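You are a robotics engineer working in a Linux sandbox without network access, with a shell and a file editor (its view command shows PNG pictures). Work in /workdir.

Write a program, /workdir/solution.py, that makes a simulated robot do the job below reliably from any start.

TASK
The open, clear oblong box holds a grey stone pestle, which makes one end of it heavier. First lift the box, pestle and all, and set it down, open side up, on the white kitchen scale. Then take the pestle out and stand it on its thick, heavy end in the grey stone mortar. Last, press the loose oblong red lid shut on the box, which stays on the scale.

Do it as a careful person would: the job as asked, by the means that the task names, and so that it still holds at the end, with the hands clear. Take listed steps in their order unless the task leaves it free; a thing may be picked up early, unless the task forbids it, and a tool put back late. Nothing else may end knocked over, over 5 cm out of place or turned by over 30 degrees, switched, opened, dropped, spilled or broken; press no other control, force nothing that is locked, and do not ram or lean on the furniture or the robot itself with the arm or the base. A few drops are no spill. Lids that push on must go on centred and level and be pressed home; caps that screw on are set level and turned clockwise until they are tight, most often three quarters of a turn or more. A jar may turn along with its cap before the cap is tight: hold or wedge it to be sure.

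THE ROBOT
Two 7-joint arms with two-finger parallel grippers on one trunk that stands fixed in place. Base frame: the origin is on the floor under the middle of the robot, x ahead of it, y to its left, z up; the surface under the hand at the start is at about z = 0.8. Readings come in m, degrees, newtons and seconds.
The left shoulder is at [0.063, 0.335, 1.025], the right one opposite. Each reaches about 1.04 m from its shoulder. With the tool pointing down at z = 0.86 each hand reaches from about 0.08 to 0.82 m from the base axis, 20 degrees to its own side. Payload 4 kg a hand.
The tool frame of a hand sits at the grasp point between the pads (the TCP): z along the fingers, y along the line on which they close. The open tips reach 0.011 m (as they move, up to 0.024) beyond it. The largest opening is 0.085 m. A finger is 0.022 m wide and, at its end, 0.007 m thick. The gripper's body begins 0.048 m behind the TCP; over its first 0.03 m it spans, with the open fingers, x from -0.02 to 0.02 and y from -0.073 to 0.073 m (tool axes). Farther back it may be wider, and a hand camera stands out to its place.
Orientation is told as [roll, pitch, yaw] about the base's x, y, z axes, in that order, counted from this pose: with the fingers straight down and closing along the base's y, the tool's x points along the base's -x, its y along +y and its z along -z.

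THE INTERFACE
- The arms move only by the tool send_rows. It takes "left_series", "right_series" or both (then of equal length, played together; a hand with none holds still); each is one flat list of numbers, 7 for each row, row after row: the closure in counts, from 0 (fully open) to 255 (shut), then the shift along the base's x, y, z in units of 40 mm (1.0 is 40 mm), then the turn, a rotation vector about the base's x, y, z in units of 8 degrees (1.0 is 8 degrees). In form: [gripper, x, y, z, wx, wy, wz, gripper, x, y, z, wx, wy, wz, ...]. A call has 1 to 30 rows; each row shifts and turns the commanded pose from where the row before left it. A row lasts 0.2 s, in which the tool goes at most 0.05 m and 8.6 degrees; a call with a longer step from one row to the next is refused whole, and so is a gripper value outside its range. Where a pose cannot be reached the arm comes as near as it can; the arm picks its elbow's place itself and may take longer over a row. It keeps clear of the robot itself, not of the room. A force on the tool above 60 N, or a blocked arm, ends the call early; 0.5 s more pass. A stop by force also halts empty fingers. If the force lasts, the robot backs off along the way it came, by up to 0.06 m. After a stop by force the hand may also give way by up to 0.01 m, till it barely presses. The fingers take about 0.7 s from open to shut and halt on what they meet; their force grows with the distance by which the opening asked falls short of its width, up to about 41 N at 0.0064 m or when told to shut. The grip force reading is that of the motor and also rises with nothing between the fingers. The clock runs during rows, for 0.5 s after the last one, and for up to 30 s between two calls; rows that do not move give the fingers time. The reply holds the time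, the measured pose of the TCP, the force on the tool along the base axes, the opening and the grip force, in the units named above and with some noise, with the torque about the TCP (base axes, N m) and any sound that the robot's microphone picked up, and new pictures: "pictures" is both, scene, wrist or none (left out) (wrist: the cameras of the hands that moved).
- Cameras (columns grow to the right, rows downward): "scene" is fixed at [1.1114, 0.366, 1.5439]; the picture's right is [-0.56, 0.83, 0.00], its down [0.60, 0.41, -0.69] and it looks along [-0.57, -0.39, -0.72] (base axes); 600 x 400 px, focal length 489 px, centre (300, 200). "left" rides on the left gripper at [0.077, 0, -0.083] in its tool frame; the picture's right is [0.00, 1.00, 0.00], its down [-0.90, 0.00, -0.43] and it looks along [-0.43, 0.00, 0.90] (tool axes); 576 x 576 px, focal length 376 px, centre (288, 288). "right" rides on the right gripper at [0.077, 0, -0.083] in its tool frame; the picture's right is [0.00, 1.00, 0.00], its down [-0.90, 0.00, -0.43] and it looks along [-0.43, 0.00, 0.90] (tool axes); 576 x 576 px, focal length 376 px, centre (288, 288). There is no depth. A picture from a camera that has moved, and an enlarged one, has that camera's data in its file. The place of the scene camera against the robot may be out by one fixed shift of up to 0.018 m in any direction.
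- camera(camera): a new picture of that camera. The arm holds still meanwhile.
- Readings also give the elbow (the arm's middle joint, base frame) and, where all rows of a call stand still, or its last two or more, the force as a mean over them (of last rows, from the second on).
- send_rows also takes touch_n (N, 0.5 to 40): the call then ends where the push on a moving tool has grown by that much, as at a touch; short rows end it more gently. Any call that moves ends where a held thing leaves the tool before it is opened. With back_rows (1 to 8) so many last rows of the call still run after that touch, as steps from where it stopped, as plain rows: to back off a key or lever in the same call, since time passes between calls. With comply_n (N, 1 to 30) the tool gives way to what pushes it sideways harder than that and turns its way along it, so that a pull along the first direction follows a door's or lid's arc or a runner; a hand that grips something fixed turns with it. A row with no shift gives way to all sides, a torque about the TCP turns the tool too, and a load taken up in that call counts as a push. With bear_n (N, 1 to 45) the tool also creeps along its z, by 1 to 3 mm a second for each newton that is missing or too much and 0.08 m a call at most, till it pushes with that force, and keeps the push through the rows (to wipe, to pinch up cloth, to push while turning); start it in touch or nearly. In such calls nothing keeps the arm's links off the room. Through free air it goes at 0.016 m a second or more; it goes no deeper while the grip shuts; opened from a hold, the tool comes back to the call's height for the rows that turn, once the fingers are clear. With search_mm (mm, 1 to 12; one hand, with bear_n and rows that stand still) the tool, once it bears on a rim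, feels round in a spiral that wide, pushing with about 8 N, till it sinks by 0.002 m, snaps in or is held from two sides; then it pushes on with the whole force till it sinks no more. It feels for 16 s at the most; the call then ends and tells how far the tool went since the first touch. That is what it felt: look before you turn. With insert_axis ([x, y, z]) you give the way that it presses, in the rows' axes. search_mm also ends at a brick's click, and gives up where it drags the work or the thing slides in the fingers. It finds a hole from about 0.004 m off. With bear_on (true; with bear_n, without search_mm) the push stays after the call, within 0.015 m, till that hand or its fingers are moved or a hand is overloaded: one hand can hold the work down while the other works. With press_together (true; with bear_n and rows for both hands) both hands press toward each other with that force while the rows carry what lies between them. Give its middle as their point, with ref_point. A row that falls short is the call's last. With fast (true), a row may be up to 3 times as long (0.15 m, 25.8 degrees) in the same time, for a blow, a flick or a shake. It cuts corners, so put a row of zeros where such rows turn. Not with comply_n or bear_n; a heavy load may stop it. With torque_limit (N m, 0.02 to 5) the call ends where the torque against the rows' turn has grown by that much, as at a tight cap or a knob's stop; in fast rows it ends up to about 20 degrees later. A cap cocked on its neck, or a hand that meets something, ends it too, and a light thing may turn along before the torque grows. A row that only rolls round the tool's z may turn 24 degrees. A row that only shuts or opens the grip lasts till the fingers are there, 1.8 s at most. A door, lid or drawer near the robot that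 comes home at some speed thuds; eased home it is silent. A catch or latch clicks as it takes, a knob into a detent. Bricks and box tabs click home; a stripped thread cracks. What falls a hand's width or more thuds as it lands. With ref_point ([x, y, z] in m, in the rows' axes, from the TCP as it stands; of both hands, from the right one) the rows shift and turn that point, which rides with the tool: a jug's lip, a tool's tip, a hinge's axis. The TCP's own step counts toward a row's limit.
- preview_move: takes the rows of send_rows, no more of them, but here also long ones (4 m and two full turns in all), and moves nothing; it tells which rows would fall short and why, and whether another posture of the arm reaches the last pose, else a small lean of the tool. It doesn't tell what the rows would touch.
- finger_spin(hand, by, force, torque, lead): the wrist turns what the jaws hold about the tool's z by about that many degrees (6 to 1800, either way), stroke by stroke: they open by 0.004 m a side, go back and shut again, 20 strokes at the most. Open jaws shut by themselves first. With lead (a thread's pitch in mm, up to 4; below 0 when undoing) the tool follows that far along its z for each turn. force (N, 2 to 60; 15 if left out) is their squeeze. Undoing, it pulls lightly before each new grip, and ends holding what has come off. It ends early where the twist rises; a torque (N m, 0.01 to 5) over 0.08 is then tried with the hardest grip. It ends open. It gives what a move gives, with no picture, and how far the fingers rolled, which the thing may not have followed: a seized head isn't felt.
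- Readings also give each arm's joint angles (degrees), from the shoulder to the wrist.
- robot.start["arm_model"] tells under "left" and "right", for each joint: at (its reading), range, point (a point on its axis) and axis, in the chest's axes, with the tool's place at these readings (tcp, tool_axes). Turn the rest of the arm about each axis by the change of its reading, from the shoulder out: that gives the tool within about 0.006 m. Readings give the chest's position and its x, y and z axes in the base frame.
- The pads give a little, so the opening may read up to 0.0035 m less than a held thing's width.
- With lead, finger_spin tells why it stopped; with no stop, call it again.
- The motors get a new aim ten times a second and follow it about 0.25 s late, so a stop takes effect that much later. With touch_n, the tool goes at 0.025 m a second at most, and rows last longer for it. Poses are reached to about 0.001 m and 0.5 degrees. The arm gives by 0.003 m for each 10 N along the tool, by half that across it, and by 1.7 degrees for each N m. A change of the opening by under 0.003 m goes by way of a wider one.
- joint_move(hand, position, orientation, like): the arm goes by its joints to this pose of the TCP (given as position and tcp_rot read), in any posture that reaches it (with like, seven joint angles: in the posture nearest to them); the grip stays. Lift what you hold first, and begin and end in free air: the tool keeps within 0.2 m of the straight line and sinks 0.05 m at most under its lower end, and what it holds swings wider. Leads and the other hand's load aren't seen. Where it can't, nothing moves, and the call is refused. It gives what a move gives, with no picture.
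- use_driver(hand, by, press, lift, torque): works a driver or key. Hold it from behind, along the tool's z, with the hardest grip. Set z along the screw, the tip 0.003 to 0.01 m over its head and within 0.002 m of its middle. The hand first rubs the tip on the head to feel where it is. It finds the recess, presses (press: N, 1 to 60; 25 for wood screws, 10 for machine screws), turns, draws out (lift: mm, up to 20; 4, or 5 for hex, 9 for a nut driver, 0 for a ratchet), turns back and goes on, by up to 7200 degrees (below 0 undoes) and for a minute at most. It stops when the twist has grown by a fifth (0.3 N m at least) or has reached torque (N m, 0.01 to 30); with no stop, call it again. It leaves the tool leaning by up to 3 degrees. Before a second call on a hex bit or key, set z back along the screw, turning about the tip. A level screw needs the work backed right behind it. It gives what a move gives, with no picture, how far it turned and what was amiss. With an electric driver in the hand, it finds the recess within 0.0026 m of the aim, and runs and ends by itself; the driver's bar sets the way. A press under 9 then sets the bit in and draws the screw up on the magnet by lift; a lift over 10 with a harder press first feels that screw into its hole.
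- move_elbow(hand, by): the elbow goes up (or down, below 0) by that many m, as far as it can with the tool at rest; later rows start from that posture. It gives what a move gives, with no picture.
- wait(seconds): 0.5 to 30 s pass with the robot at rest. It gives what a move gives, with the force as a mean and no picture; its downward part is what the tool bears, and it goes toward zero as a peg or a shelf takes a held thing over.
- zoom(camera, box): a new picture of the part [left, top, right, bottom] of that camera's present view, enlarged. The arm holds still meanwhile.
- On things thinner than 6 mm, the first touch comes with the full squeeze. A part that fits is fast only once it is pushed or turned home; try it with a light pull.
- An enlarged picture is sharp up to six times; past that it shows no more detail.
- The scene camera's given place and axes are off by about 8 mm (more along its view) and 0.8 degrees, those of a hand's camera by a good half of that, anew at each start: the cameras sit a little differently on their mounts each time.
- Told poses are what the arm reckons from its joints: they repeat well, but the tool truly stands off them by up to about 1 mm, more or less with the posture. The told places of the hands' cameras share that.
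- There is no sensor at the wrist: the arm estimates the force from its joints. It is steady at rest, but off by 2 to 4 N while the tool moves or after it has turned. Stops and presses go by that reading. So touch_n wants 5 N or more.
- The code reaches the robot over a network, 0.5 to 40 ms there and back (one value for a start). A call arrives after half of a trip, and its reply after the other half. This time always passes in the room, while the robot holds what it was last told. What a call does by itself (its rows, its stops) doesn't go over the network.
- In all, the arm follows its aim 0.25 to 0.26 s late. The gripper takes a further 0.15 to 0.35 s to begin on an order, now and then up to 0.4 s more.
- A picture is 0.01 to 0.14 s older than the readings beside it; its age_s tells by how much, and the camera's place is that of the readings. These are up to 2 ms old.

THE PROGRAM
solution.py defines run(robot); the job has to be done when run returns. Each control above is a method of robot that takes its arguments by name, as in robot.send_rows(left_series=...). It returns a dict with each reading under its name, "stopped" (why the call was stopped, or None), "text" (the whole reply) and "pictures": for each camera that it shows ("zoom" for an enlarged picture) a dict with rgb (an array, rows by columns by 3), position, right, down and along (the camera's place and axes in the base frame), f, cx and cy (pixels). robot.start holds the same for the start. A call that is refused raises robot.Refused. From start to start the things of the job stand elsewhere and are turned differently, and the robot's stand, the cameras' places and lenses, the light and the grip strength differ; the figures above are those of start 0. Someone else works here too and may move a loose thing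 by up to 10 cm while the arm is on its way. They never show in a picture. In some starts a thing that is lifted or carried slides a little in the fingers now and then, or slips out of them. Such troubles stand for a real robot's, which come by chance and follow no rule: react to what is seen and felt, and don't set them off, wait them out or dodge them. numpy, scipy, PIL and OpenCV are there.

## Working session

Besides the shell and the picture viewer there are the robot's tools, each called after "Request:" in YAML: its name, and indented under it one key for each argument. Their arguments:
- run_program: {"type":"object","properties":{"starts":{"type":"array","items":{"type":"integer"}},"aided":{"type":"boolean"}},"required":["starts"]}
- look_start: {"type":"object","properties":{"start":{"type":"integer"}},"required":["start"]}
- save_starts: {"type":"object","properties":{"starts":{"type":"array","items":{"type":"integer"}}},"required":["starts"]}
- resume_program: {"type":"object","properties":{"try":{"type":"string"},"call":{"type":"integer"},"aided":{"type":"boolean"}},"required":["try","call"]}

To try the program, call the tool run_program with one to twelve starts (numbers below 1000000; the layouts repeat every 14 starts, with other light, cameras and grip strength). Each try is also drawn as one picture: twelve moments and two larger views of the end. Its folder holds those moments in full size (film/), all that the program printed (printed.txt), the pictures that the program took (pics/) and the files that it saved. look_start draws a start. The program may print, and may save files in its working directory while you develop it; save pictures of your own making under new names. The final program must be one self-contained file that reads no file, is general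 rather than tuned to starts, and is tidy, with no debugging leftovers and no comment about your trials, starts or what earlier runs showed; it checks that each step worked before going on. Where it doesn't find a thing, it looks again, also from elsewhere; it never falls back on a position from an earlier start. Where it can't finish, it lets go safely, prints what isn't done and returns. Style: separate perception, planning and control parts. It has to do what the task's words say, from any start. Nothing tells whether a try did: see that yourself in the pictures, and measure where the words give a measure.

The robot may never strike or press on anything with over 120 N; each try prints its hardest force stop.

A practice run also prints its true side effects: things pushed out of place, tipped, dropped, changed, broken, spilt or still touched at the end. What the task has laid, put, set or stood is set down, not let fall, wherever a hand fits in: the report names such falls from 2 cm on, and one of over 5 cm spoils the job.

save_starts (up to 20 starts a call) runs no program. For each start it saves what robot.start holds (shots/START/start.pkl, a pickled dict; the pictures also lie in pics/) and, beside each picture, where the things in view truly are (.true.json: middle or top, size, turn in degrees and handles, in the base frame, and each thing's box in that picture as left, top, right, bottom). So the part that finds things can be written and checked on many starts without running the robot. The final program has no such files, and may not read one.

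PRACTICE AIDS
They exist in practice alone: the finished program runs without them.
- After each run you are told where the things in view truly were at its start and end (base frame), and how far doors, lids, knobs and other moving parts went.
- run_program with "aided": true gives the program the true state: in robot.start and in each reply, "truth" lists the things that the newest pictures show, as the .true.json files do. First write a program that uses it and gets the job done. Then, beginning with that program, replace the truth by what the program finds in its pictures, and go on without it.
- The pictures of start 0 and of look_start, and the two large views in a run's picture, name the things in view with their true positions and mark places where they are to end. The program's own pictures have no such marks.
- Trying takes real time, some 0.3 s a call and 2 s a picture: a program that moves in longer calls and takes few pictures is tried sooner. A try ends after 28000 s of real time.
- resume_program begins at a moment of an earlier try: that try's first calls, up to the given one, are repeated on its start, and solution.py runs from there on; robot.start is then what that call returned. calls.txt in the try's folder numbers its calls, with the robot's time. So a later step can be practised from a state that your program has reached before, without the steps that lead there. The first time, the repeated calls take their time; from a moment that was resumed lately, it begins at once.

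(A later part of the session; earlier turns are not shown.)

```bash
cd /workdir && cat src/b2_stereo.py src/b3_outlines.py src/b4_rim.py
```

```text
def sweep(first, second, normal, nearest, farthest):
    """Matches two views on the planes with that normal, within these distances from the first.

    Gives the rows and the columns of the pixels that match, and the points that they show.
    """
    def mean(image):
        return cv2.blur(image, (7, 7))

    def normalised(view):
        image = blurred(view.grey, 0.6)
        image = image - mean(image)
        return image / np.sqrt(mean(image * image) + 9) * view.clear

    baseline = second.pose[:3, 3] - first.pose[:3, 3]
    parallax = first.lens[0, 0] * np.linalg.norm(baseline) * abs(normal @ first.pose[:3, 2])
    count = int(parallax * (1 / nearest - 1 / farthest) / 0.8) + 5
    distances = 1 / np.linspace(1 / farthest, 1 / nearest, count)
    pattern, other = normalised(first), normalised(second)
    power = mean(pattern * pattern) + 0.05
    scores = np.empty((count, *pattern.shape), np.float32)
    for score, distance in zip(scores, distances):
        slide = np.eye(3) + np.outer(baseline, normal) / distance
        warp = np.linalg.inv(slide @ first.to_rays) @ second.to_rays
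        warped = cv2.warpPerspective(other, warp, pattern.shape[::-1])
        score[:] = mean(pattern * warped) / np.sqrt(power * (mean(warped * warped) + 0.05))
    best = scores[1:-1].argmax(0) + 1
    peak = [np.take_along_axis(scores, best[None] + step, 0)[0] for step in (-1, 0, 1)]
    np.put_along_axis(scores, np.clip(best + np.arange(-3, 4)[:, None, None], 0, count - 1), 0, 0)
    sure = first.clear & (peak[1] > np.maximum(0.7, scores.max(0) + 0.1))
    levels = np.where(sure, best, -9).astype(np.int16)
    cv2.filterSpeckles(levels, -9, 40, 1)
    rows, columns = np.nonzero(levels > 0)
    distance = np.interp((best + summit(*peak))[rows, columns], np.arange(count), distances)
    rays = first.rays(np.c_[columns, rows])
    depth = distance / np.maximum(-rays @ normal, 1e-3)
    return rows, columns, first.pose[:3, 3] + rays * depth[:, None]


def stereo(first, second, counter, target):
    """The points above the counter that two views agree on.

    Each row holds a point's place, its colour, and its speckle as a multiple of the counter's.
    """
    on_counter = align(first, second, np.r_[target[:2], counter])
    eye = first.pose[:3, 3]
    height, back = eye[2] - counter, (eye - target) * [1, 1, 0]
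    sweeps = [sweep(first, second, UP, max(height - 0.2, 0.1), height + 0.01)]
    if np.linalg.norm(back) > 0.3 * height:
        steep = unit(unit(back) + 0.3 * UP)
        distance = steep @ (eye - target)
        sweeps.append(sweep(first, second, steep, 0.65 * distance, distance + 0.08))
    rows, columns, points = (np.concatenate(parts) for parts in zip(*sweeps))
    speckle = np.sqrt(abs(cv2.cornerMinEigenVal(first.grey, 7, 1))) / (blurred(first.grey, 2) + 10)
    speckle /= np.median(ndimage.map_coordinates(speckle, on_counter.T[::-1], order=0))
    cloud = np.c_[points, first.rgb[rows, columns], speckle[rows, columns]]
    return cloud[(points[:, 2] > counter + 0.008) & (points[:, 2] < counter + 0.2)]


def thinned(points, cell):
    """One point for each cube of that size."""
    return points[np.unique(np.round(points[:, :3] / cell), axis=0, return_index=True)[1]]


def tall_points(cloud, counter):
    """The points high enough to be in a hand's way, without the strays of false matches."""
    points = thinned(cloud[cloud[:, 2] > counter + 0.05, :3], 0.005)
    return points[KDTree(points).query_ball_point(points, 0.03, return_length=True) >= 16]


def stone_points(cloud, speckle):
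    """The grey points that are at least so speckled."""
    colours = cloud[:, 3:6]
    grey = np.ptp(colours, axis=1) < 0.3 * colours.max(1) + 8
    return thinned(cloud[grey & (cloud[:, 6] > speckle), :3], 0.003)


class Turned:
    """A shape turned about its z axis, given by (radius, height) points of its section."""

    CELL, HALF = 0.0005, 240

    def __init__(self, section):
        self.section = np.array(section)
        solid = np.zeros((2 * self.HALF, self.HALF), np.uint8)
        cv2.fillPoly(solid, [np.int32(np.round(self.section / self.CELL + [0, self.HALF]))], 1)
        self.field = self.CELL * (ndimage.distance_transform_edt(1 - solid)
                                  - ndimage.distance_transform_edt(solid) + solid)

    def distance(self, points, centres, axes):
        """From each point to the surface, less than 0 inside; also how far along the axis it is."""
        offsets = points - centres[..., None, :]
        along = (offsets * axes[..., None, :]).sum(-1)
        radius = np.sqrt(np.maximum((offsets ** 2).sum(-1) - along ** 2, 0))
        cells = [along / self.CELL + self.HALF, radius / self.CELL]
        return ndimage.map_coordinates(self.field, cells, order=1, mode="nearest"), along

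    def merit(self, points, centres, axes):
        """Counts the points on the surface, less those just off it."""
        gaps = abs(self.distance(points, centres, axes)[0])
        return (gaps < 0.0025).sum(-1) - 0.5 * ((gaps > 0.004) & (gaps < 0.012)).sum(-1)

    def settle(self, points, centre, axis, upright=False):
        """The centre and the axis nearby that put the surface through the points."""
        def placed(values):
            return centre + values[:3], axis if upright else unit(axis + values[3:] / 0.05)

        points = points[abs(self.distance(points, centre, axis)[0]) < 0.015]
        values = np.zeros(6)
        for softness in (0.003, 0.001):
            values = least_squares(lambda v: np.r_[self.distance(points, *placed(v))[0], 0.01 * v],
                                   values, loss="arctan", f_scale=softness, max_nfev=30).x
        return placed(values)


PESTLE_HALF = 0.0755
PESTLE = Turned([(0, -PESTLE_HALF), (0.008, -PESTLE_HALF), (0.0122, -0.068), (0.012, 0),
                 (0.0135, 0.012), (0.0195, 0.052), (0.0158, 0.07), (0.011, PESTLE_HALF),
                 (0, PESTLE_HALF)])
MORTAR_HEIGHT, MORTAR_DEPTH, MORTAR_RADIUS = 0.09, 0.066, 0.0575
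MORTAR = Turned([(0, -0.066), (0.032, -0.066), (0.048, -0.043), (0.05, 0), (0.0535, 0.003),
                 (0.0575, 0.004), (0.0615, 0.003), (0.065, 0), (0.063, -0.05), (0.045, -0.09),
                 (0, -0.09)])


def find_mortar(cloud, counter):
    """The mortar's pose, in the middle of its rim, or None."""
    points = stone_points(cloud, 0.3)
    height = counter + MORTAR_HEIGHT
    rim = points[abs(points[:, 2] - height) < 0.008]
    if len(rim) < 60:
        return None
    random = np.random.default_rng(0)
    spokes = MORTAR_RADIUS * unit(random.normal(size=(6000, 2)))
    cells, votes = np.unique(np.round((random.choice(rim, 6000)[:, :2] + spokes) / 0.008),
                             axis=0, return_counts=True)
    centres = np.insert(cells[np.argsort(-votes)[:40]] * 0.008, 2, height, axis=1)
    centre = centres[MORTAR.merit(points, centres, UP).argmax()]
    centre = MORTAR.settle(points, centre, UP, upright=True)[0]
    gaps, level = MORTAR.distance(points, centre, UP)
    on = abs(gaps) < 0.003
    sectors = np.unique(bearing((points[on & (level > -0.005)] - centre).T) // 20)
    whole = len(sectors) >= 11 and (on & (level < -0.015)).sum() > 100
    return shift(*centre[:2], height) if whole and abs(centre[2] - height) < 0.01 else None


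def rod_guesses(cores):
    """Centres and axes of a few lines, about as long as the pestle, along which points crowd."""
    ends = np.random.default_rng(0).choice(cores, (20000, 2))
    ends = ends[abs(np.linalg.norm(ends[:, 1] - ends[:, 0], axis=1) - 0.09) < 0.04]
    line = ends[:, :1] + np.linspace(0.1, 0.9, 9)[:, None] * (ends[:, 1:] - ends[:, :1])
    crowd = KDTree(cores).query_ball_point(line, 0.008, return_length=True)
    ends = ends[np.argsort(-np.sqrt(crowd).sum(1) - crowd.min(1))[:40:10]]
    return list(zip(ends.mean(1), unit(ends[:, 1] - ends[:, 0])))


def find_pestle(cloud, eye, hint, reach, mortar):
    """The pestle's pose within reach of the hint, with x toward its thick end, or None."""
    def best_fit(lines, slides):
        fits = [PESTLE.settle(points, centre + slide * axis, way * axis)
                for centre, axis in lines for slide in slides for way in (1, -1)]
        # It cannot balance on its thin end.
        return max(fits, key=lambda fit: PESTLE.merit(points, *fit) * (fit[1][2] < 0.95))

    points = stone_points(cloud, 1.25)
    points = points[np.linalg.norm(points[:, :2] - hint[:2, 3], axis=1) < reach + PESTLE_HALF]
    if mortar is not None:
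        points = points[MORTAR.distance(points, mortar[:3, 3], UP)[0] > 0.005]
    if len(points) < 150:
        return None
    lines = rod_guesses(points + 0.012 * unit(points - eye)) + [(hint[:3, 3], hint[:3, 0])]
    centre, axis = best_fit([best_fit(lines, [0])], np.linspace(-0.045, 0.045, 7))
    gaps, along = PESTLE.distance(points, centre, axis)
    slices = np.histogram(along[abs(gaps) < 0.0025], 15, (-PESTLE_HALF, PESTLE_HALF))[0]
    if (slices > 5).sum() < 9 or PESTLE.merit(points, centre, axis) < 180:
        return None
    return shift(*centre) @ spin("z", bearing(axis)) @ spin("y", -np.degrees(np.arcsin(axis[2])))


def oblong(length, width, corner, height=0.0):
    """Points round a level rectangle with rounded corners, counterclockwise."""
    angles = np.radians(np.add.outer([0, 90, 180, 270], np.linspace(0, 90, 8))).ravel()
    signs = np.repeat([[1, 1], [-1, 1], [-1, -1], [1, -1]], 8, axis=0)
    flat = signs * (np.array([length, width]) / 2 - corner)
    return np.c_[flat + corner * np.c_[np.cos(angles), np.sin(angles)], np.full(32, height)]


# Each thing's frame lies in the middle of its top, with x along its length.
LID = np.vstack([oblong(0.164, 0.0915, 0.0265), oblong(0.17, 0.0975, 0.0295, -0.0033),
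                 oblong(0.17, 0.0975, 0.0295, -0.018), oblong(0.1712, 0.048, 0.001, -0.008)])
LID_HEIGHT, LID_SKIRT, LID_RECESS, LID_ON_RIM = 0.027, 0.018, 0.004, 0.0085
SCALE = np.vstack([oblong(0.218, 0.168, 0.016), oblong(0.218, 0.168, 0.016, -0.005)])
SCALE_HEIGHT = 0.018
RIM = oblong(0.162, 0.09, 0.025)
BOX_HEIGHT = 0.0607
LEVEL, UPRIGHT, FREE = [0, 1, 5], [0, 1, 2, 5], [0, 1, 2, 3, 4, 5]    # how a fit may move


def outlines(view, field, level):
    """The outline of each patch where the field exceeds the level, as far as it can be seen."""
    zoom = 3
    mask = cv2.resize(field.astype(np.float32), None, fx=zoom, fy=zoom) > level
    mask = cv2.morphologyEx(mask.astype(np.uint8), cv2.MORPH_OPEN, np.ones((7, 7)))
    visible = ndimage.binary_erosion(view.clear, iterations=2)
    for contour in cv2.findContours(mask, cv2.RETR_EXTERNAL, cv2.CHAIN_APPROX_NONE)[0]:
        contour = contour[visible[contour[..., 1] // zoom, contour[..., 0] // zoom]]
        if len(contour) > 50 * zoom:
            yield (contour[::len(contour) // 300 + 1] + 0.5) / zoom - 0.5


def fit_outlines(sightings, solid, pose, freedom):
    """Moves a convex solid till its silhouette lies on the outline in each (view, outline).

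    Gives its pose, the share of the outlines that fit, and the share of the silhouette they cover.
    """
    def moved(values):
        return pose @ twist(np.bincount(freedom, values, 6))

    def gaps(values, view, outline):
        pixels = view.project(apply(moved(values), solid))
        hull = pixels[cv2.convexHull(np.float32(pixels), returnPoints=False)[:, 0]]
        edges = np.roll(hull, -1, axis=0) - hull
        lengths = np.linalg.norm(edges, axis=1) + 1e-9
        normals = edges[:, ::-1] * [1, -1] / lengths[:, None]
        step = np.median(np.linalg.norm(np.diff(outline, axis=0), axis=1))
        misses = (outline @ normals.T - (hull * normals).sum(1)).max(1)
        return misses, np.mean(misses < 2), step * (abs(misses) < 2).sum() / lengths.sum()

    values = np.zeros(len(freedom))
    for softness in (4, 0.5):
        values = least_squares(lambda v: np.hstack([gaps(v, *one)[0] for one in sightings]), values,
                               loss="cauchy", f_scale=softness, x_scale="jac", max_nfev=25).x
    return moved(values), *np.mean([gaps(values, *one)[1:] for one in sightings], axis=0)


def best_patch(view, field, levels, solid, height, freedom):
    """The pose of the solid and the outline of the patch that fits it best, or None."""
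    size = np.ptp(solid[:, :2], axis=0)
    best, quality = None, 0.7
    for level in levels:
        for outline in outlines(view, field, level):
            centre, sides, angle = cv2.minAreaRect(np.float32(view.at_height(outline, height)[:, :2]))
            ratio = np.sort(sides)[::-1] / size
            if ratio.min() > 0.65 and ratio.max() < 1.7:
                pose = shift(*centre, height) @ spin("z", angle + 90 * (sides[0] < sides[1]))
                pose, fitting, covered = fit_outlines([(view, outline)], solid, pose, freedom)
                if min(fitting ** 2, covered) > quality and abs(pose[2, 3] - height) < 0.08:
                    best, quality = (pose, outline), min(fitting ** 2, covered)
        if quality > 0.9:
            break
    return best


def redness(view):
    """How red each pixel is, with the red things in view at about 1."""
    excess = view.rgb[..., 0] - view.rgb[..., 1:].mean(2)
    red = view.rgb[..., 1:].max(2) < 0.55 * view.rgb[..., 0]
    return excess / (np.percentile(excess[red], 70) if red.sum() > 200 else np.inf)


def find_lid(views, height):
    """The lid's pose, with its top at about that height and at any tilt, or None."""
    patches = [(view, best_patch(view, redness(view), (0.45, 0.33, 0.6), LID, height, FREE))
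               for view in views]
    sightings = [(view, patch[1]) for view, patch in patches if patch]
    fits = [fit_outlines(sightings, LID, patch[0], FREE) for _, patch in patches if patch]
    return max(fits, key=lambda fit: fit[2])[0] if fits else None


def follow_lid(view, guess):
    """The lid's pose close to the guess, from as much of it as shows, or None."""
    fits = [fit_outlines([(view, outline)], LID, guess, LEVEL)
            for outline in outlines(view, redness(view), 0.45)]
    fits = [fit for fit in fits if fit[1] > 0.8 and fit[2] > 0.08 and apart(fit[0], guess)[0] < 0.02]
    return max(fits, key=lambda fit: fit[2])[0] if fits else None


def find_scale(views, counter):
    """The scale's pose, with x pointing away from its display, or None."""
    for view in views:
        white = view.rgb.min(2)
        levels = np.percentile(white[view.clear], 98) * np.array([0.7, 0.8, 0.6, 0.5])
        patch = best_patch(view, white, levels, SCALE, counter + SCALE_HEIGHT, UPRIGHT)
        if patch:
            pose = raised(patch[0], counter + SCALE_HEIGHT - patch[0][2, 3])
            strip = level_grid([0.085, 0, 0], 0.065, 0.001)[53:78]
            ends = [view.sample(white, apply(patch[0] @ spin("z", turn), strip)) for turn in (0, 180)]
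            marks = [np.mean(end < 0.85 * np.percentile(end, 90)) for end in ends]
            return pose @ spin("z", 180 * (marks[0] > marks[1]))
    return None


def rim_stretches(count=28, samples=16):
    """Points along the box's rim in stretches of equal length, and their outward normals."""
    closed = np.vstack([RIM, RIM[:1]])
    way = np.r_[0, np.cumsum(np.linalg.norm(np.diff(closed, axis=0), axis=1))]
    even = np.linspace(0, way[-1], count * samples, endpoint=False)
    points = np.transpose([np.interp(even, way, axis) for axis in closed.T])
    normals = unit(np.cross(np.roll(points, -2, axis=0) - np.roll(points, 2, axis=0), [0, 0, 1]))
    return points.reshape(count, samples, 3), normals.reshape(count, samples, 3)


def backdrop(view, scale):
    """Per pixel: 1 before the counter, -1 before the scale, 0 at its edge and at the fingers."""
    inside = np.zeros(view.clear.shape, np.uint8)
    cv2.fillConvexPoly(inside, cv2.convexHull(np.int32(view.project(apply(scale, SCALE)))), 1)
    edge = cv2.morphologyEx(inside, cv2.MORPH_GRADIENT, np.ones((7, 7)))
    return (1.0 - 2 * inside) * (view.clear & (edge == 0))


def rough_rims(views, centre, reach, scale):
    """The few best matches for a clear box, which lightens the counter and darkens the scale."""
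    grid = level_grid(centre, reach + 0.1, 0.001)
    inward = 0
    for view in views:
        slopes = np.dstack(np.gradient(blurred(view.sample(view.grey, grid), 1)))
        steepness = np.linalg.norm(slopes, axis=2)
        norm = np.hypot(0.5 * steepness, blurred(steepness, 3) + 0.3)
        inward += slopes * (view.sample(backdrop(view, scale), grid) / norm)[..., None]
    points, normals = (part.reshape(-1, 3) for part in rim_stretches())
    guesses = []
    for turn in (spin("z", yaw) for yaw in range(0, 180, 2)):
        rows, columns = np.round(apply(turn, points)[:, :2].T / 0.001).astype(int) + 100
        pattern = np.zeros((201, 201, 2), np.float32)
        pattern[rows, columns] = -apply(turn, normals)[:, :2]
        score = cv2.matchTemplate(np.float32(inward), pattern, cv2.TM_CCORR)
        row, column = np.unravel_index(score.argmax(), score.shape)
        guesses.append((score.max(), shift(*grid[row + 100, column + 100]) @ turn))
    return [pose for _, pose in sorted(guesses, key=lambda guess: -guess[0])[:6]]


def rim_evidence(view, probes, scale):
    """How much each probe looks like the rim's edge: a step on the counter, a line on the scale."""
    profile = np.median(view.sample(view.grey, probes), axis=1)
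    sign = np.trunc(1.2 * view.sample(backdrop(view, scale), probes).mean(1))
    step = -ndimage.gaussian_filter1d(profile, 2, axis=1, order=1) * (sign > 0)
    smooth = ndimage.gaussian_filter1d(profile, 1, axis=1)
    line = np.roll(ndimage.black_tophat(smooth, (1, 17)), 3, axis=1) * (sign < 0)
    return (step / (abs(step).max(1, keepdims=True) + 1)
            + line / (line.max(1, keepdims=True) + 1.5)), abs(sign)


def fit_rim(views, pose, scale):
    """Moves a level pose of the rim onto the edges nearby; gives how well they agree, and it."""
    points, normals = rim_stretches()
    levers = np.dstack([normals[..., :2], np.cross(points, normals)[..., 2] / 0.06]).mean(1)
    offsets = np.arange(-50, 51) * 0.0002
    for step in (0.0006, 0.0002, 0.00005):
        probes = apply(pose, points[:, :, None] + offsets[:, None] * normals[:, :, None])
        evidence, seen = np.mean([rim_evidence(view, probes, scale) for view in views], axis=0)
        moves = (np.indices((25, 25, 17)).reshape(3, -1).T - [12, 12, 8]) * step
        support = sum(np.interp(moves @ lever, offsets, row) for lever, row in zip(levers, evidence))
        x, y, turn = moves[support.argmax()]
        pose = pose @ twist([x, y, 0, 0, 0, turn / 0.06])
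    return support.max() / max(seen[:, 50].sum(), 0.7 * len(points)), pose


def find_box(views, hint, reach, scale):
    """The pose of the box, on the counter or on the scale, within reach of the hint, or None."""
    rim = scale[2, 3] + BOX_HEIGHT
    guesses = [hint] + rough_rims(views, np.r_[hint[:2, 3], rim - SCALE_HEIGHT], reach, scale)
    if level_gap(hint, scale) < reach + 0.08:
        guesses += rough_rims(views, np.r_[scale[:2, 3], rim], 0.08, scale)
    agreement, pose = max((fit_rim(views, guess, scale) for guess in guesses), key=lambda fit: fit[0])
    return pose if agreement > 0.38 else None
```

```bash
cd /workdir && cat src/c_planning.py src/dev_log.py rep.sh tmp/ed.py
```

```text
# ======================================================================================
# Planning
# ======================================================================================

EASY_REACH, FULL_REACH = 0.85, 0.985         # far out the shoulder can hardly lift the arm
CAMERA_IN_TOOL = np.array([0.077, 0.0, -0.083])
SIGHT_IN_TOOL = unit([-0.16, 0.0, 1.0])      # through the part of the picture free of fingers
HAND_OUTLINE = np.array([[0, 0.05, 0.02], [0, -0.05, 0.02], [0, 0.075, -0.06], [0, -0.075, -0.06],
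                         [0.1, 0, -0.08], [-0.055, 0, -0.12], [-0.045, 0, -0.31],
                         [0.045, 0, -0.31]])
HAND_BALLS = np.array([[0, 0.05, -0.065, 0.022], [0, -0.05, -0.065, 0.022], [0.077, 0, -0.095, 0.025]]
                      + [[0, 0, -back, 0.047] for back in (0.125, 0.175, 0.225, 0.275, 0.325)])
FINGER_TIP = 0.0236                          # beyond the grasp point, with the fingers nearly shut


class Arm:
    """The kinematics of one arm. Postures are rows of seven joint angles."""

    def __init__(self, start, side):
        model = start["arm_model"][side]
        chest = shift(*start["chest position"])
        chest[:3, :3] = np.transpose(start["chest axes"])
        self.rest = np.array(model["at"])
        self.limits = np.array(model["range"])
        self.points = apply(chest, model["point"])
        self.axes = unit(np.array(model["axis"]) @ chest[:3, :3].T)
        self.cross = np.cross(np.eye(3), self.axes[:, None, :])
        self.tool = shift(*model["tcp"])
        self.tool[:3, :3] = np.transpose(model["tool_axes"])
        self.tool = chest @ self.tool
        self.shoulder = self.points[1]

    def forward(self, postures):
        """The tool poses, and a point on each joint and its axis."""
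        count = len(postures)
        angles = np.radians(postures - self.rest)[:, :, None, None]
        turns = (np.eye(3) + np.sin(angles) * self.cross
                 + (1 - np.cos(angles)) * (self.cross @ self.cross))
        chain, link = np.tile(np.eye(4), (2, count, 1, 1))
        points, axes = np.empty((2, count, 7, 3))
        for joint, point in enumerate(self.points):
            points[:, joint] = chain[:, :3, :3] @ point + chain[:, :3, 3]
            axes[:, joint] = chain[:, :3, :3] @ self.axes[joint]
            link[:, :3, :3] = turns[:, joint]
            link[:, :3, 3] = point - turns[:, joint] @ point
            chain = chain @ link
        return chain @ self.tool, points, axes

    def solve(self, goals, postures, rounds, free=np.ones(7)):
        """Damped least squares from the postures to the goals; also tells which arrived."""
        for _ in range(rounds):
            tools, points, axes = self.forward(postures)
            offset, turn = difference(tools, goals)
            error = np.hstack([offset, 0.3 * np.radians(turn)])[..., None]
            rates = np.dstack([np.cross(axes, tools[:, None, :3, 3] - points), 0.3 * axes])
            rates *= free[:, None]
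            gram = rates.transpose(0, 2, 1) @ rates + 1e-4 * np.eye(6)
            change = np.degrees(rates @ np.linalg.solve(gram, error))[..., 0]
            postures = postures + change / np.maximum(1, abs(change).max(1, keepdims=True) / 25)
            postures[:, 3] = np.maximum(postures[:, 3], self.limits[3, 0])
        distance, angle = apart(self.forward(postures)[0], goals)
        return postures, (distance < 0.002) & (angle < 1)

    def strain(self, postures):
        """Grows as joints near their stops and as the elbow swings out of the upright plane."""
        margin = np.minimum(postures - self.limits[:, 0], self.limits[:, 1] - postures)
        cost = (np.maximum(0, 1 - margin / 35) ** 2).sum(1) * 3 + (postures[:, 2] / 90) ** 2
        return np.where((margin.min(1) < 5) | (postures[:, 1] > 100), np.inf, cost)

    def track(self, paths, postures):
        """Follows each path of poses in straight lines; gives the worst strain and the end."""
        worst = self.strain(postures)
        postures = postures.copy()
        for leg in range(1, paths.shape[1]):
            live = np.flatnonzero(np.isfinite(worst))
            if not len(live):
                break
            start, end = paths[live, leg - 1], paths[live, leg]
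            distance, angle = apart(start, end)
            steps = int(max(distance.max() / 0.045, angle.max() / 15)) + 1
            for share in np.arange(1, steps + 1) / steps:
                after, arrived = self.solve(between(start, end, share), postures[live], 3)
                hurry = np.maximum(0, abs(after - postures[live]).max(1) / 18 - 1)
                cost = np.where(arrived, self.strain(after) + hurry, np.inf)
                worst[live] = np.maximum(worst[live], cost)
                postures[live] = after
        return worst, postures

    def routes(self, paths, near=None):
        """For each path of poses: its cost, and the best postures at its start and its end."""
        paths = np.asarray(paths)
        seeds = np.array([[0, 45, swivel, 70, roll, bend, 0] for swivel in (-45, -20, 0, 20, 45)
                          for roll, bend in ((0, 60), (0, -40), (90, 45), (-90, 45))], float)
        tiled = np.repeat(paths, len(seeds), axis=0)
        postures = np.tile(seeds, (len(paths), 1))
        outward = tiled[:, 0, :3, 3] - self.shoulder
        postures[:, 0] = self.axes[0, 2] * bearing(outward.T) - postures[:, 2] / 2
        postures, arrived = self.solve(tiled[:, 0], postures, 18, np.array([1, 1, 0, 1, 1, 1, 1]))
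        postures = (postures + 180) % 360 - 180
        cost, ends = np.full(len(tiled), np.inf), postures.copy()
        if arrived.any():
            cost[arrived], ends[arrived] = self.track(tiled[arrived], postures[arrived])
        reach = np.linalg.norm(tiled[:, :, :2, 3] - self.shoulder[:2], axis=2).max(1)
        cost += np.where(reach < FULL_REACH, (np.maximum(0, reach - EASY_REACH) / 0.09) ** 3, np.inf)
        if near is not None:
            cost += abs(postures - near).max(1) / 300
        best = cost.reshape(len(paths), -1).argmin(1) + len(seeds) * np.arange(len(paths))
        return cost[best], postures[best], ends[best]

    def lowest(self, postures):
        """The height of the lowest part of the hand on the way through these postures."""
        way = np.vstack([np.linspace(a, b, 16) for a, b in zip(postures, postures[1:])])
        tools = self.forward(way)[0]
        return (tools[:, 2, :3] @ HAND_OUTLINE.T + tools[:, 2, 3:]).min()

    def transit(self, start, end, floor):
        """Postures from start to end, in short hops that keep the hand above the floor."""
        floor = min(floor, self.lowest([start, start]), self.lowest([end, end])) - 0.015
        for lift in (0, 8, 16, 24, 32):
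            middle = (start + end) / 2 - lift * np.array([0, 1, 0, 0, 0, 0, 0])
            corners = [start, middle, end] if lift else [start, end]
            if self.lowest(corners) > floor:
                break
        else:
            raise Trouble("there is no high way between two postures")
        hops = []
        for a, b in zip(corners, corners[1:]):
            count = int((abs(b - a) / [80, 80, 80, 80, 110, 70, 180]).max()) + 1
            hops += list(np.linspace(a, b, count + 1)[1:])
        return hops


def looking_at(target, distance, tool):
    """The tool's pose, shifted till its camera has the target in clear view."""
    return shift(*(target - apply(tool, CAMERA_IN_TOOL + distance * SIGHT_IN_TOOL))) @ tool


import builtins, io, pickle, time, traceback
np.set_printoptions(linewidth=200, precision=4, suppress=True)
OUT=io.StringIO(); LOG=[]; TRUTH={}; NOW=[0,0]
def print(*a): OUT.write('%.0fs #%d '%tuple(NOW)+' '.join(map(str,a))+'\n')
_call=Link.call
def call(self,name,**a):
    r=_call(self,name,**a); NOW[0]=self.readings['time']; NOW[1]+=1
    for t in r.get('truth') or []: TRUTH[t['name']]=t
    if r.get('stopped'): print('   stop',name,r['stopped'][11:100])
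    return r
Link.call=call
def TT(n):
    t=TRUTH.get({'box':'food box','scale':'kitchen scale pan'}.get(n,n))
    if not t: return None
    if n=='box': return shift(*t['centre'])@spin('z',t['yaw'])@shift(z=0.0305)
    if n=='lid': return shift(*t['centre'])@spin('z',t['yaw'])@shift(z=0.0088)
    if n=='pestle': return shift(*t['centre'])@spin('z',t['yaw'])@spin('y',-t['tilt'])
    if n=='mortar': return shift(*(t.get('top') or t['centre'])[:2],0.89)
    if n=='scale': return shift(*t['top'])@spin('z',t['yaw']+90)@shift(-0.018)
def show(n,P):
    if P is None: return f'{n} NONE'
    s=f'{n} {P[:3,3]} yaw {bearing(P[:3,0]):.1f} tilt {tilt(P):.1f}'; T=TT(n)
    if T is not None: s+=f'  err {((P[:3,3]-T[:3,3])*1e3).round(1)} {(bearing(P[:3,0])-bearing(T[:3,0])+90)%180-90:.1f} true tilt {TRUTH.get({"box":"food box"}.get(n,n),{}).get("tilt")}'
    return s
_picture=Hand.picture
def picture(self):
    p=_picture(self); q=dict(p); q['rgb']=cv2.imencode('.png',p['rgb'])[1]
    LOG.append(dict(n=NOW[1],side=self.side,pic=q,truth=dict(TRUTH),pose=self.pose,width=self.width,mount=self.mount)); return p
Hand.picture=picture
def wrap(owner,name,after):
    f=owner[name] if isinstance(owner,dict) else getattr(owner,name)
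    def g(*a,**k):
        t0=time.process_time(); r=f(*a,**k); after(r,time.process_time()-t0,*a); return r
    g.__name__=name
    owner.__setitem__(name,g) if isinstance(owner,dict) else setattr(owner,name,g)
G=globals()
wrap(Workplace,'recognise',lambda r,t,s,n,sight,hint,reach:print('see',show(n,r),'far' if reach>0.2 else '','(%.1fs)'%t))
wrap(G,'calibrate',lambda r,t,*a:print('calibrate',(r[0][:3,3]*1e3).round(1),Rotation.from_matrix(r[0][:3,:3]).as_rotvec(degrees=True).round(2),round(r[1],4),'(%.1fs)'%t))
wrap(G,'follow_lid',lambda r,t,*a:print('follow',show('lid',r)))
wrap(G,'find_box',lambda r,t,v,h,reach,s:reach<0.05 and print('recheck',show('box',r)))
wrap(G,'best_route',lambda r,t,h,p,*a:print('  route',r.hand.side,'%d/%d cost %.2f (%.1fs)'%(r.index,len(p),r.cost,t)))
wrap(Hand,"feel",lambda r,t,h,p,f,*a:print('  feel',f,r,((h.pose[:3,3]-np.reshape(p,(-1,4,4))[-1][:3,3])*1e3).round(1),'F',h.reading('wrist_force')))
wrap(Hand,'press',lambda r,t,h,f:print('  press',np.round(r,4)))
def state(r,t,*a):
    l,b=TRUTH.get('lid'),TRUTH.get('food box')
    if l and b: print('   truth lid',l['centre'],l['yaw'],l['tilt'],'box',b['centre'],b['yaw'],b['tilt'])
wrap(Job,'carry_lid',state)
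wrap(Hand,'grip',lambda r,t,h,o:o==0 and print('  shut',h.width))
def lag(what):
    def after(r,t,h,*a):
        d,an=difference(h.aimed,h.pose)
        if np.linalg.norm(d)>0.004 or np.linalg.norm(an)>2: print('  lag',what,h.side,(d*1e3).round(0),an.round(0),'at',h.aimed[:3,3],'q',h.posture,'want',a[0] if what=='hop' else '')
    return after
wrap(Hand,'hop',lag('hop')); wrap(Hand,'follow',lag('follow'))
for n in ('box_onto_scale','pestle_into_mortar','lid_onto_box','press_lid','nudge'): wrap(Job,n,lambda r,t,*a,n=n:print('STEP',n,r))
_run=run
def run(robot):
    for t in robot.start.get('truth') or []: TRUTH[t['name']]=t
    try: _run(robot)
    except Exception: traceback.print_exc(file=OUT); builtins.print('CRASH')
    pickle.dump(LOG,open('log.pkl','wb')); open('out.txt','w').write(OUT.getvalue()); builtins.print(OUT.getvalue().splitlines()[-1])
#!/bin/sh
# brief report of runs: ./rep.sh 031 [from-pattern]
for d in runs/$1*; do echo == $d; grep -v 'route\|STEP .* False\|STEP lid_onto\|force on the tool changed' $d/out.txt | sed 's/true tilt/tt/; s/the commanded pose.*//; s/(\([0-9.]*\)s)//; s/  */ /g' | cut -c1-150 | awk -v p="${2:-STEP pestle_into_mortar True}" '$0~p{f=1} f||/: |stop|NONE|lag hop/' | head -${3:-45}; done
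import os; os.chdir('/workdir')
def edit(f,*pairs):
    s=open(f).read()
    for a,b in pairs:
        assert s.count(a)==1,(f,a,s.count(a))
        s=s.replace(a,b)
    open(f,'w').write(s)
def cut(f,a,b,new):
    s=open(f).read(); i=s.index(a); j=s.index(b,i) if b else len(s); open(f,'w').write(s[:i]+new+s[j:])
```

```bash
cd /workdir && for s in 212; do echo == $s; grep -v 'route' runs/039_start$s/out.txt | sed 's/true tilt/tt/; s/the commanded pose.*//; s/(\([0-9.]*\)s)//; s/  */ /g' | cut -c1-170 | head -70; done; cat tmp/dl2.py tmp/c3.py
```

```text
== 212
20s #16 calibrate [ 0.3 -0. -6.4] [-0.25 0.09 -0.08] 0.7995 
28s #22 see scale [0.5102 0.0282 0.8175] yaw -45.0 tilt 0.0 err [ 1. -0.6 -0.5] 0.0 tt None 
36s #28 see mortar [ 0.9584 -0.056 0.8895] yaw 0.0 tilt 0.0 err [ 1.4 -1. -0.5] 0.0 tt None far 
44s #34 see mortar [ 0.9583 -0.0559 0.8895] yaw 0.0 tilt 0.0 err [ 1.3 -0.9 -0.5] 0.0 tt 0 
52s #40 see box [0.6476 0.2221 0.8602] yaw 40.6 tilt 0.0 err [ 0.6 -2.9 -0.3] -0.4 tt 0 far 
67s #46 see box [0.6479 0.2243 0.8602] yaw 40.7 tilt 0.0 err [ 0.9 -0.7 -0.3] -0.3 tt 0 
67s #46 see pestle [0.6483 0.2234 0.8405] yaw -130.1 tilt 20.2 err [ 2.3 -0.6 -2.5] -0.1 tt 18 
78s #52 see scale [0.51 0.0278 0.8175] yaw -45.0 tilt 0.0 err [ 0.7 -0.9 -0.5] 0.0 tt None 
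107s #68 calibrate [ 4.8 -1.1 6.8] [-0.16 0.04 -0.3 ] 0.8009 
115s #71 recheck box [0.6484 0.225 0.8602] yaw 40.5 tilt 0.0 err [ 1.4 -0. -0.3] -0.5 tt 0
123s #74 feel 8 False [ 0. -0.3 -0.4] F [0.2 0.5 1.1]
124s #75 shut 0.0072
132s #78 lag follow left [2. 0. 9.] [-1. 1. -0.] at [0.5596 0.036 0.8692] q [ 23.8 46.2 -11.7 69.3 8. 65.8 39.7] want 
132s #78 feel 14 False [2.2 0.2 8.8] F [1.6 1.6 8.8]
133s #79 STEP box_onto_scale False
142s #87 see box [0.5251 0.0169 0.8796] yaw 104.7 tilt 0.0 err [1.1 0.9 1.1] -0.3 tt 0 
142s #87 see pestle [0.5246 0.0164 0.8598] yaw 114.2 tilt 19.8 err [ 1.6 -0.6 -1.2] -0.8 tt 18 
142s #87 STEP box_onto_scale True
155s #93 see mortar [ 0.9593 -0.0555 0.8909] yaw 0.0 tilt 0.0 err [ 2.3 -0.5 0.9] 0.0 tt 0 
164s #99 see pestle [0.5242 0.0168 0.8601] yaw 114.2 tilt 19.8 err [ 1.2 -0.2 -0.9] -0.8 tt 18 
182s #104 feel 8 False [-0.8 -0.1 0.3] F [ 0.8 -1.9 0.7]
184s #105 shut 0.028
201s #110 lag follow right [ 1. 1. 12.] [ 0. -1. 0.] at [ 0.9397 -0.0595 0.8939] q [ 19.8 66.6 0.6 64. -16.8 -26.1 12.7] want 
201s #110 feel 9 False [ 1.2 0.5 12.2] F [-0.4 -1.3 4.6]
221s #116 feel 9 False [0.4 0.2 1.4] F [ 0.7 -0.6 -0.5]
222s #117 pestle_into_mortar: the pestle did not come down on the mortar's floor
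232s #126 see mortar [ 0.9573 -0.0557 0.8909] yaw 0.0 tilt 0.0 err [ 0.3 -0.7 0.9] 0.0 tt 0 
240s #132 see pestle [0.5261 0.0179 0.8599] yaw 116.4 tilt 20.0 err [ 1.1 -0.1 -1.1] 0.4 tt 18 
252s #136 feel 8 False [-0.3 0.6 0.3] F [ 0.4 -1.1 -0.3]
253s #137 shut 0.028
271s #142 lag follow right [ 1. 0. 12.] [ 0. -1. 0.] at [ 0.9377 -0.0598 0.8939] q [ 19.9 66.3 0.7 64.6 -17. -26.3 12.6] want 
271s #142 feel 9 False [ 0.6 0.5 11.8] F [-3. -0.5 4.7]
288s #148 feel 9 False [-0. 0.5 1. ] F [ 0.5 -2.6 -0.6]
290s #149 pestle_into_mortar: the pestle did not come down on the mortar's floor
300s #158 see mortar [ 0.9574 -0.0559 0.8909] yaw 0.0 tilt 0.0 err [ 0.4 -0.9 0.9] 0.0 tt 0 
309s #164 see pestle [0.5289 0.0174 0.8594] yaw 118.4 tilt 19.8 err [ 1.9 -0.6 -1.6] 0.4 tt 18 
321s #168 feel 8 False [-0.1 0. 0.3] F [ 0.6 -0.3 1.3]
322s #169 shut 0.028
340s #174 stop send_rows row 28 (right hand): the force on the tool changed by as much as was asked; the commanded
340s #174 feel 9 True [ 0.4 0.5 22.2] F [ 0.5 1.4 -0.2]
344s #177 STEP pestle_into_mortar False
356s #186 see mortar [ 0.9576 -0.0553 0.8909] yaw 0.0 tilt 0.0 err [ 0.6 -0.3 0.9] 0.0 tt 0 
356s #186 see pestle [ 0.9525 -0.0569 0.8981] yaw 3.5 tilt 89.4 err [ 1.5 -0.9 -0.9] -3.5 tt 93 
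356s #186 STEP pestle_into_mortar True
370s #193 see lid [0.7582 0.0922 0.8294] yaw 44.7 tilt 0.6 err [1.2 0.2 2.6] -0.3 tt 0 
378s #199 see box [0.5314 0.0179 0.8796] yaw 110.7 tilt 0.0 err [ 1.4 -0.1 1.1] -0.3 tt 0 
392s #206 recheck box [0.5319 0.0174 0.8796] yaw 110.6 tilt 0.0 err [ 1.9 -0.6 1.1] -0.4 tt 0
400s #210 follow lid [0.758 0.0921 0.8279] yaw -135.2 tilt 0.0 err [1. 0.1 1.1] -0.2 tt 0
403s #212 feel 6 False [ 0.3 -0.8 1.5] F [ 0.5 -0.6 2.5]
404s #213 shut 0.012
415s #216 feel 10 False [ 0.5 -0.6 0. ] F [0.7 1.2 0.9]
417s #219 truth lid [0.538, 0.015, 0.879] -69.0 0 box [0.538, 0.015, 0.848] 111.0 0
417s #219 STEP lid_onto_box False
417s #219 STEP press_lid False
426s #227 see lid [0.54 0.0148 0.8879] yaw 110.5 tilt 0.5 err [ 2. -0.2 0.1] -0.5 tt 0 
426s #227 STEP lid_onto_box True
430s #229 shut 0.0
433s #231 stop send_rows row 6 (left hand): the force on the tool changed by as much as was asked; the commanded p
433s #231 feel 6 True [ 0.2 -0.2 5.8] F [ 1.9 -0.1 2.1]
437s #233 lag follow left [ -0. 0. -27.] [-0. -0. 0.] at [0.5402 0.0146 0.9673] q [ 33.2 40.6 -0.1 66.9 0.1 72.5 -33.3] want 
437s #233 press [40.3501 0.0027]
437s #233 STEP press_lid False
446s #241 see lid [0.5394 0.0151 0.8867] yaw 110.5 tilt 0.8 err [1.4 0.1 0.9] -0.5 tt 0 
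446s #241 STEP lid_onto_box True
446s #241 STEP press_lid True
453s #247 see mortar [ 0.9594 -0.0552 0.8909] yaw 0.0 tilt 0.0 err [ 2.4 -0.2 0.9] 0.0 tt 0 
453s #247 see pestle [ 0.9538 -0.0546 0.9002] yaw 4.6 tilt 88.8 err [2.8 1.4 1.2] -2.4 tt 93 
453s #247 STEP pestle_into_mortar True
453s #247 The job is done.
import pickle,glob,time,sys,os
import numpy as np
np.set_printoptions(linewidth=200,precision=4,suppress=True)
for f in ['src/a_common.py']+sorted(glob.glob('src/b[0-9]*.py'))+['src/c_planning.py','src/c2_paths.py']: exec(compile(open(f).read(),f,'exec'))
def load(run):
    run=glob.glob('runs/%s*'%run)[0]
    L=pickle.load(open(run+'/log.pkl','rb'))
    for e in L:
        e['pic']['rgb']=cv2.imdecode(e['pic']['rgb'],1)
    return L
def V(e): return View(e['pic'],e['mount'] if e['mount'] is not None else np.eye(4),e['width'])
def pair(L,n):
    i=[k for k,e in enumerate(L) if e['n']==n][0]
    return [V(L[i-1]),V(L[i])],L[i]
def TT(e,n):
    t=e['truth'].get({'box':'food box','scale':'kitchen scale pan'}.get(n,n))
    if not t: return None
    if n=='box': return shift(*t['centre'])@spin('z',t['yaw'])@shift(z=0.0305)
    if n=='lid': return shift(*t['centre'])@spin('z',t['yaw'])@shift(z=0.0088)
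    if n=='pestle': return shift(*t['centre'])@spin('z',t['yaw'])@spin('y',-t['tilt'])
    if n=='mortar': return shift(*(t.get('top') or t['centre'])[:2],0.89)
    if n=='scale': return shift(*t['top'])@spin('z',t['yaw']+90)@shift(-0.018)
def save(name,ims,cols,size=None):
    ims=[np.clip(np.dstack([i]*3) if i.ndim==2 else i,0,255).astype(np.uint8) for i in ims]
    if size: ims=[cv2.resize(i,(size,round(size*i.shape[0]/i.shape[1])),interpolation=cv2.INTER_AREA) for i in ims]
    h=max(i.shape[0] for i in ims); w=max(i.shape[1] for i in ims); rows=-(-len(ims)//cols)
    o=np.zeros((rows*h,cols*w,3),np.uint8)
    for k,i in enumerate(ims): o[k//cols*h:k//cols*h+i.shape[0],k%cols*w:k%cols*w+i.shape[1]]=i
    cv2.imwrite(name,o[...,::-1])
def dots(v,P,col=(0,255,0),im=None):
    im=v.rgb.copy() if im is None else im
    for x,y in v.project(P[:,:3]):
        if 0<=x<im.shape[1]-0.5 and 0<=y<im.shape[0]-0.5: im[int(round(y)),int(round(x))]=col
    return im
exec(open('tmp/dl2.py').read())
import re
for run in sys.argv[1:]:
    L=load(run); d=glob.glob('runs/%s*'%run)[0]; txt=open(d+'/out.txt').read()
    for side in ('left','right'):
        E=[e for e in L if e['side']==side and e['mount'] is None]
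        if not E: continue
        spot=apply(E[0]['pose'],CAMERA_IN_TOOL+0.3*SIGHT_IN_TOOL); spot[2]=0.8
        t0=time.process_time(); M,h=calibrate([e['pic'] for e in E],spot); t0=time.process_time()-t0
        print(run,side,(M[:3,3]*1e3).round(1),Rotation.from_matrix(M[:3,:3]).as_rotvec(degrees=True).round(2),round(h,4),'%.1fs'%t0,end=' ')
        errs=[[],[]]
        for n in [int(m.group(1)) for m in re.finditer(r'#(\d+) see lid \[',txt)]:
            vs,e=pair(L,n); T=TT(e,'lid')
            if e['side']!=side or e['truth']['lid']['tilt']>0: continue
            for k in (0,1):
                if k:
                    for v in vs: v.pose=v.told@M
                P=find_lid(vs,T[2,3]); errs[k].append(np.r_[(P[:3,3]-T[:3,3])*1e3,(bearing(P[:3,0])-bearing(T[:3,0])+90)%180-90])
        print(*(np.mean(x,0).round(1) for x in errs if x))
```

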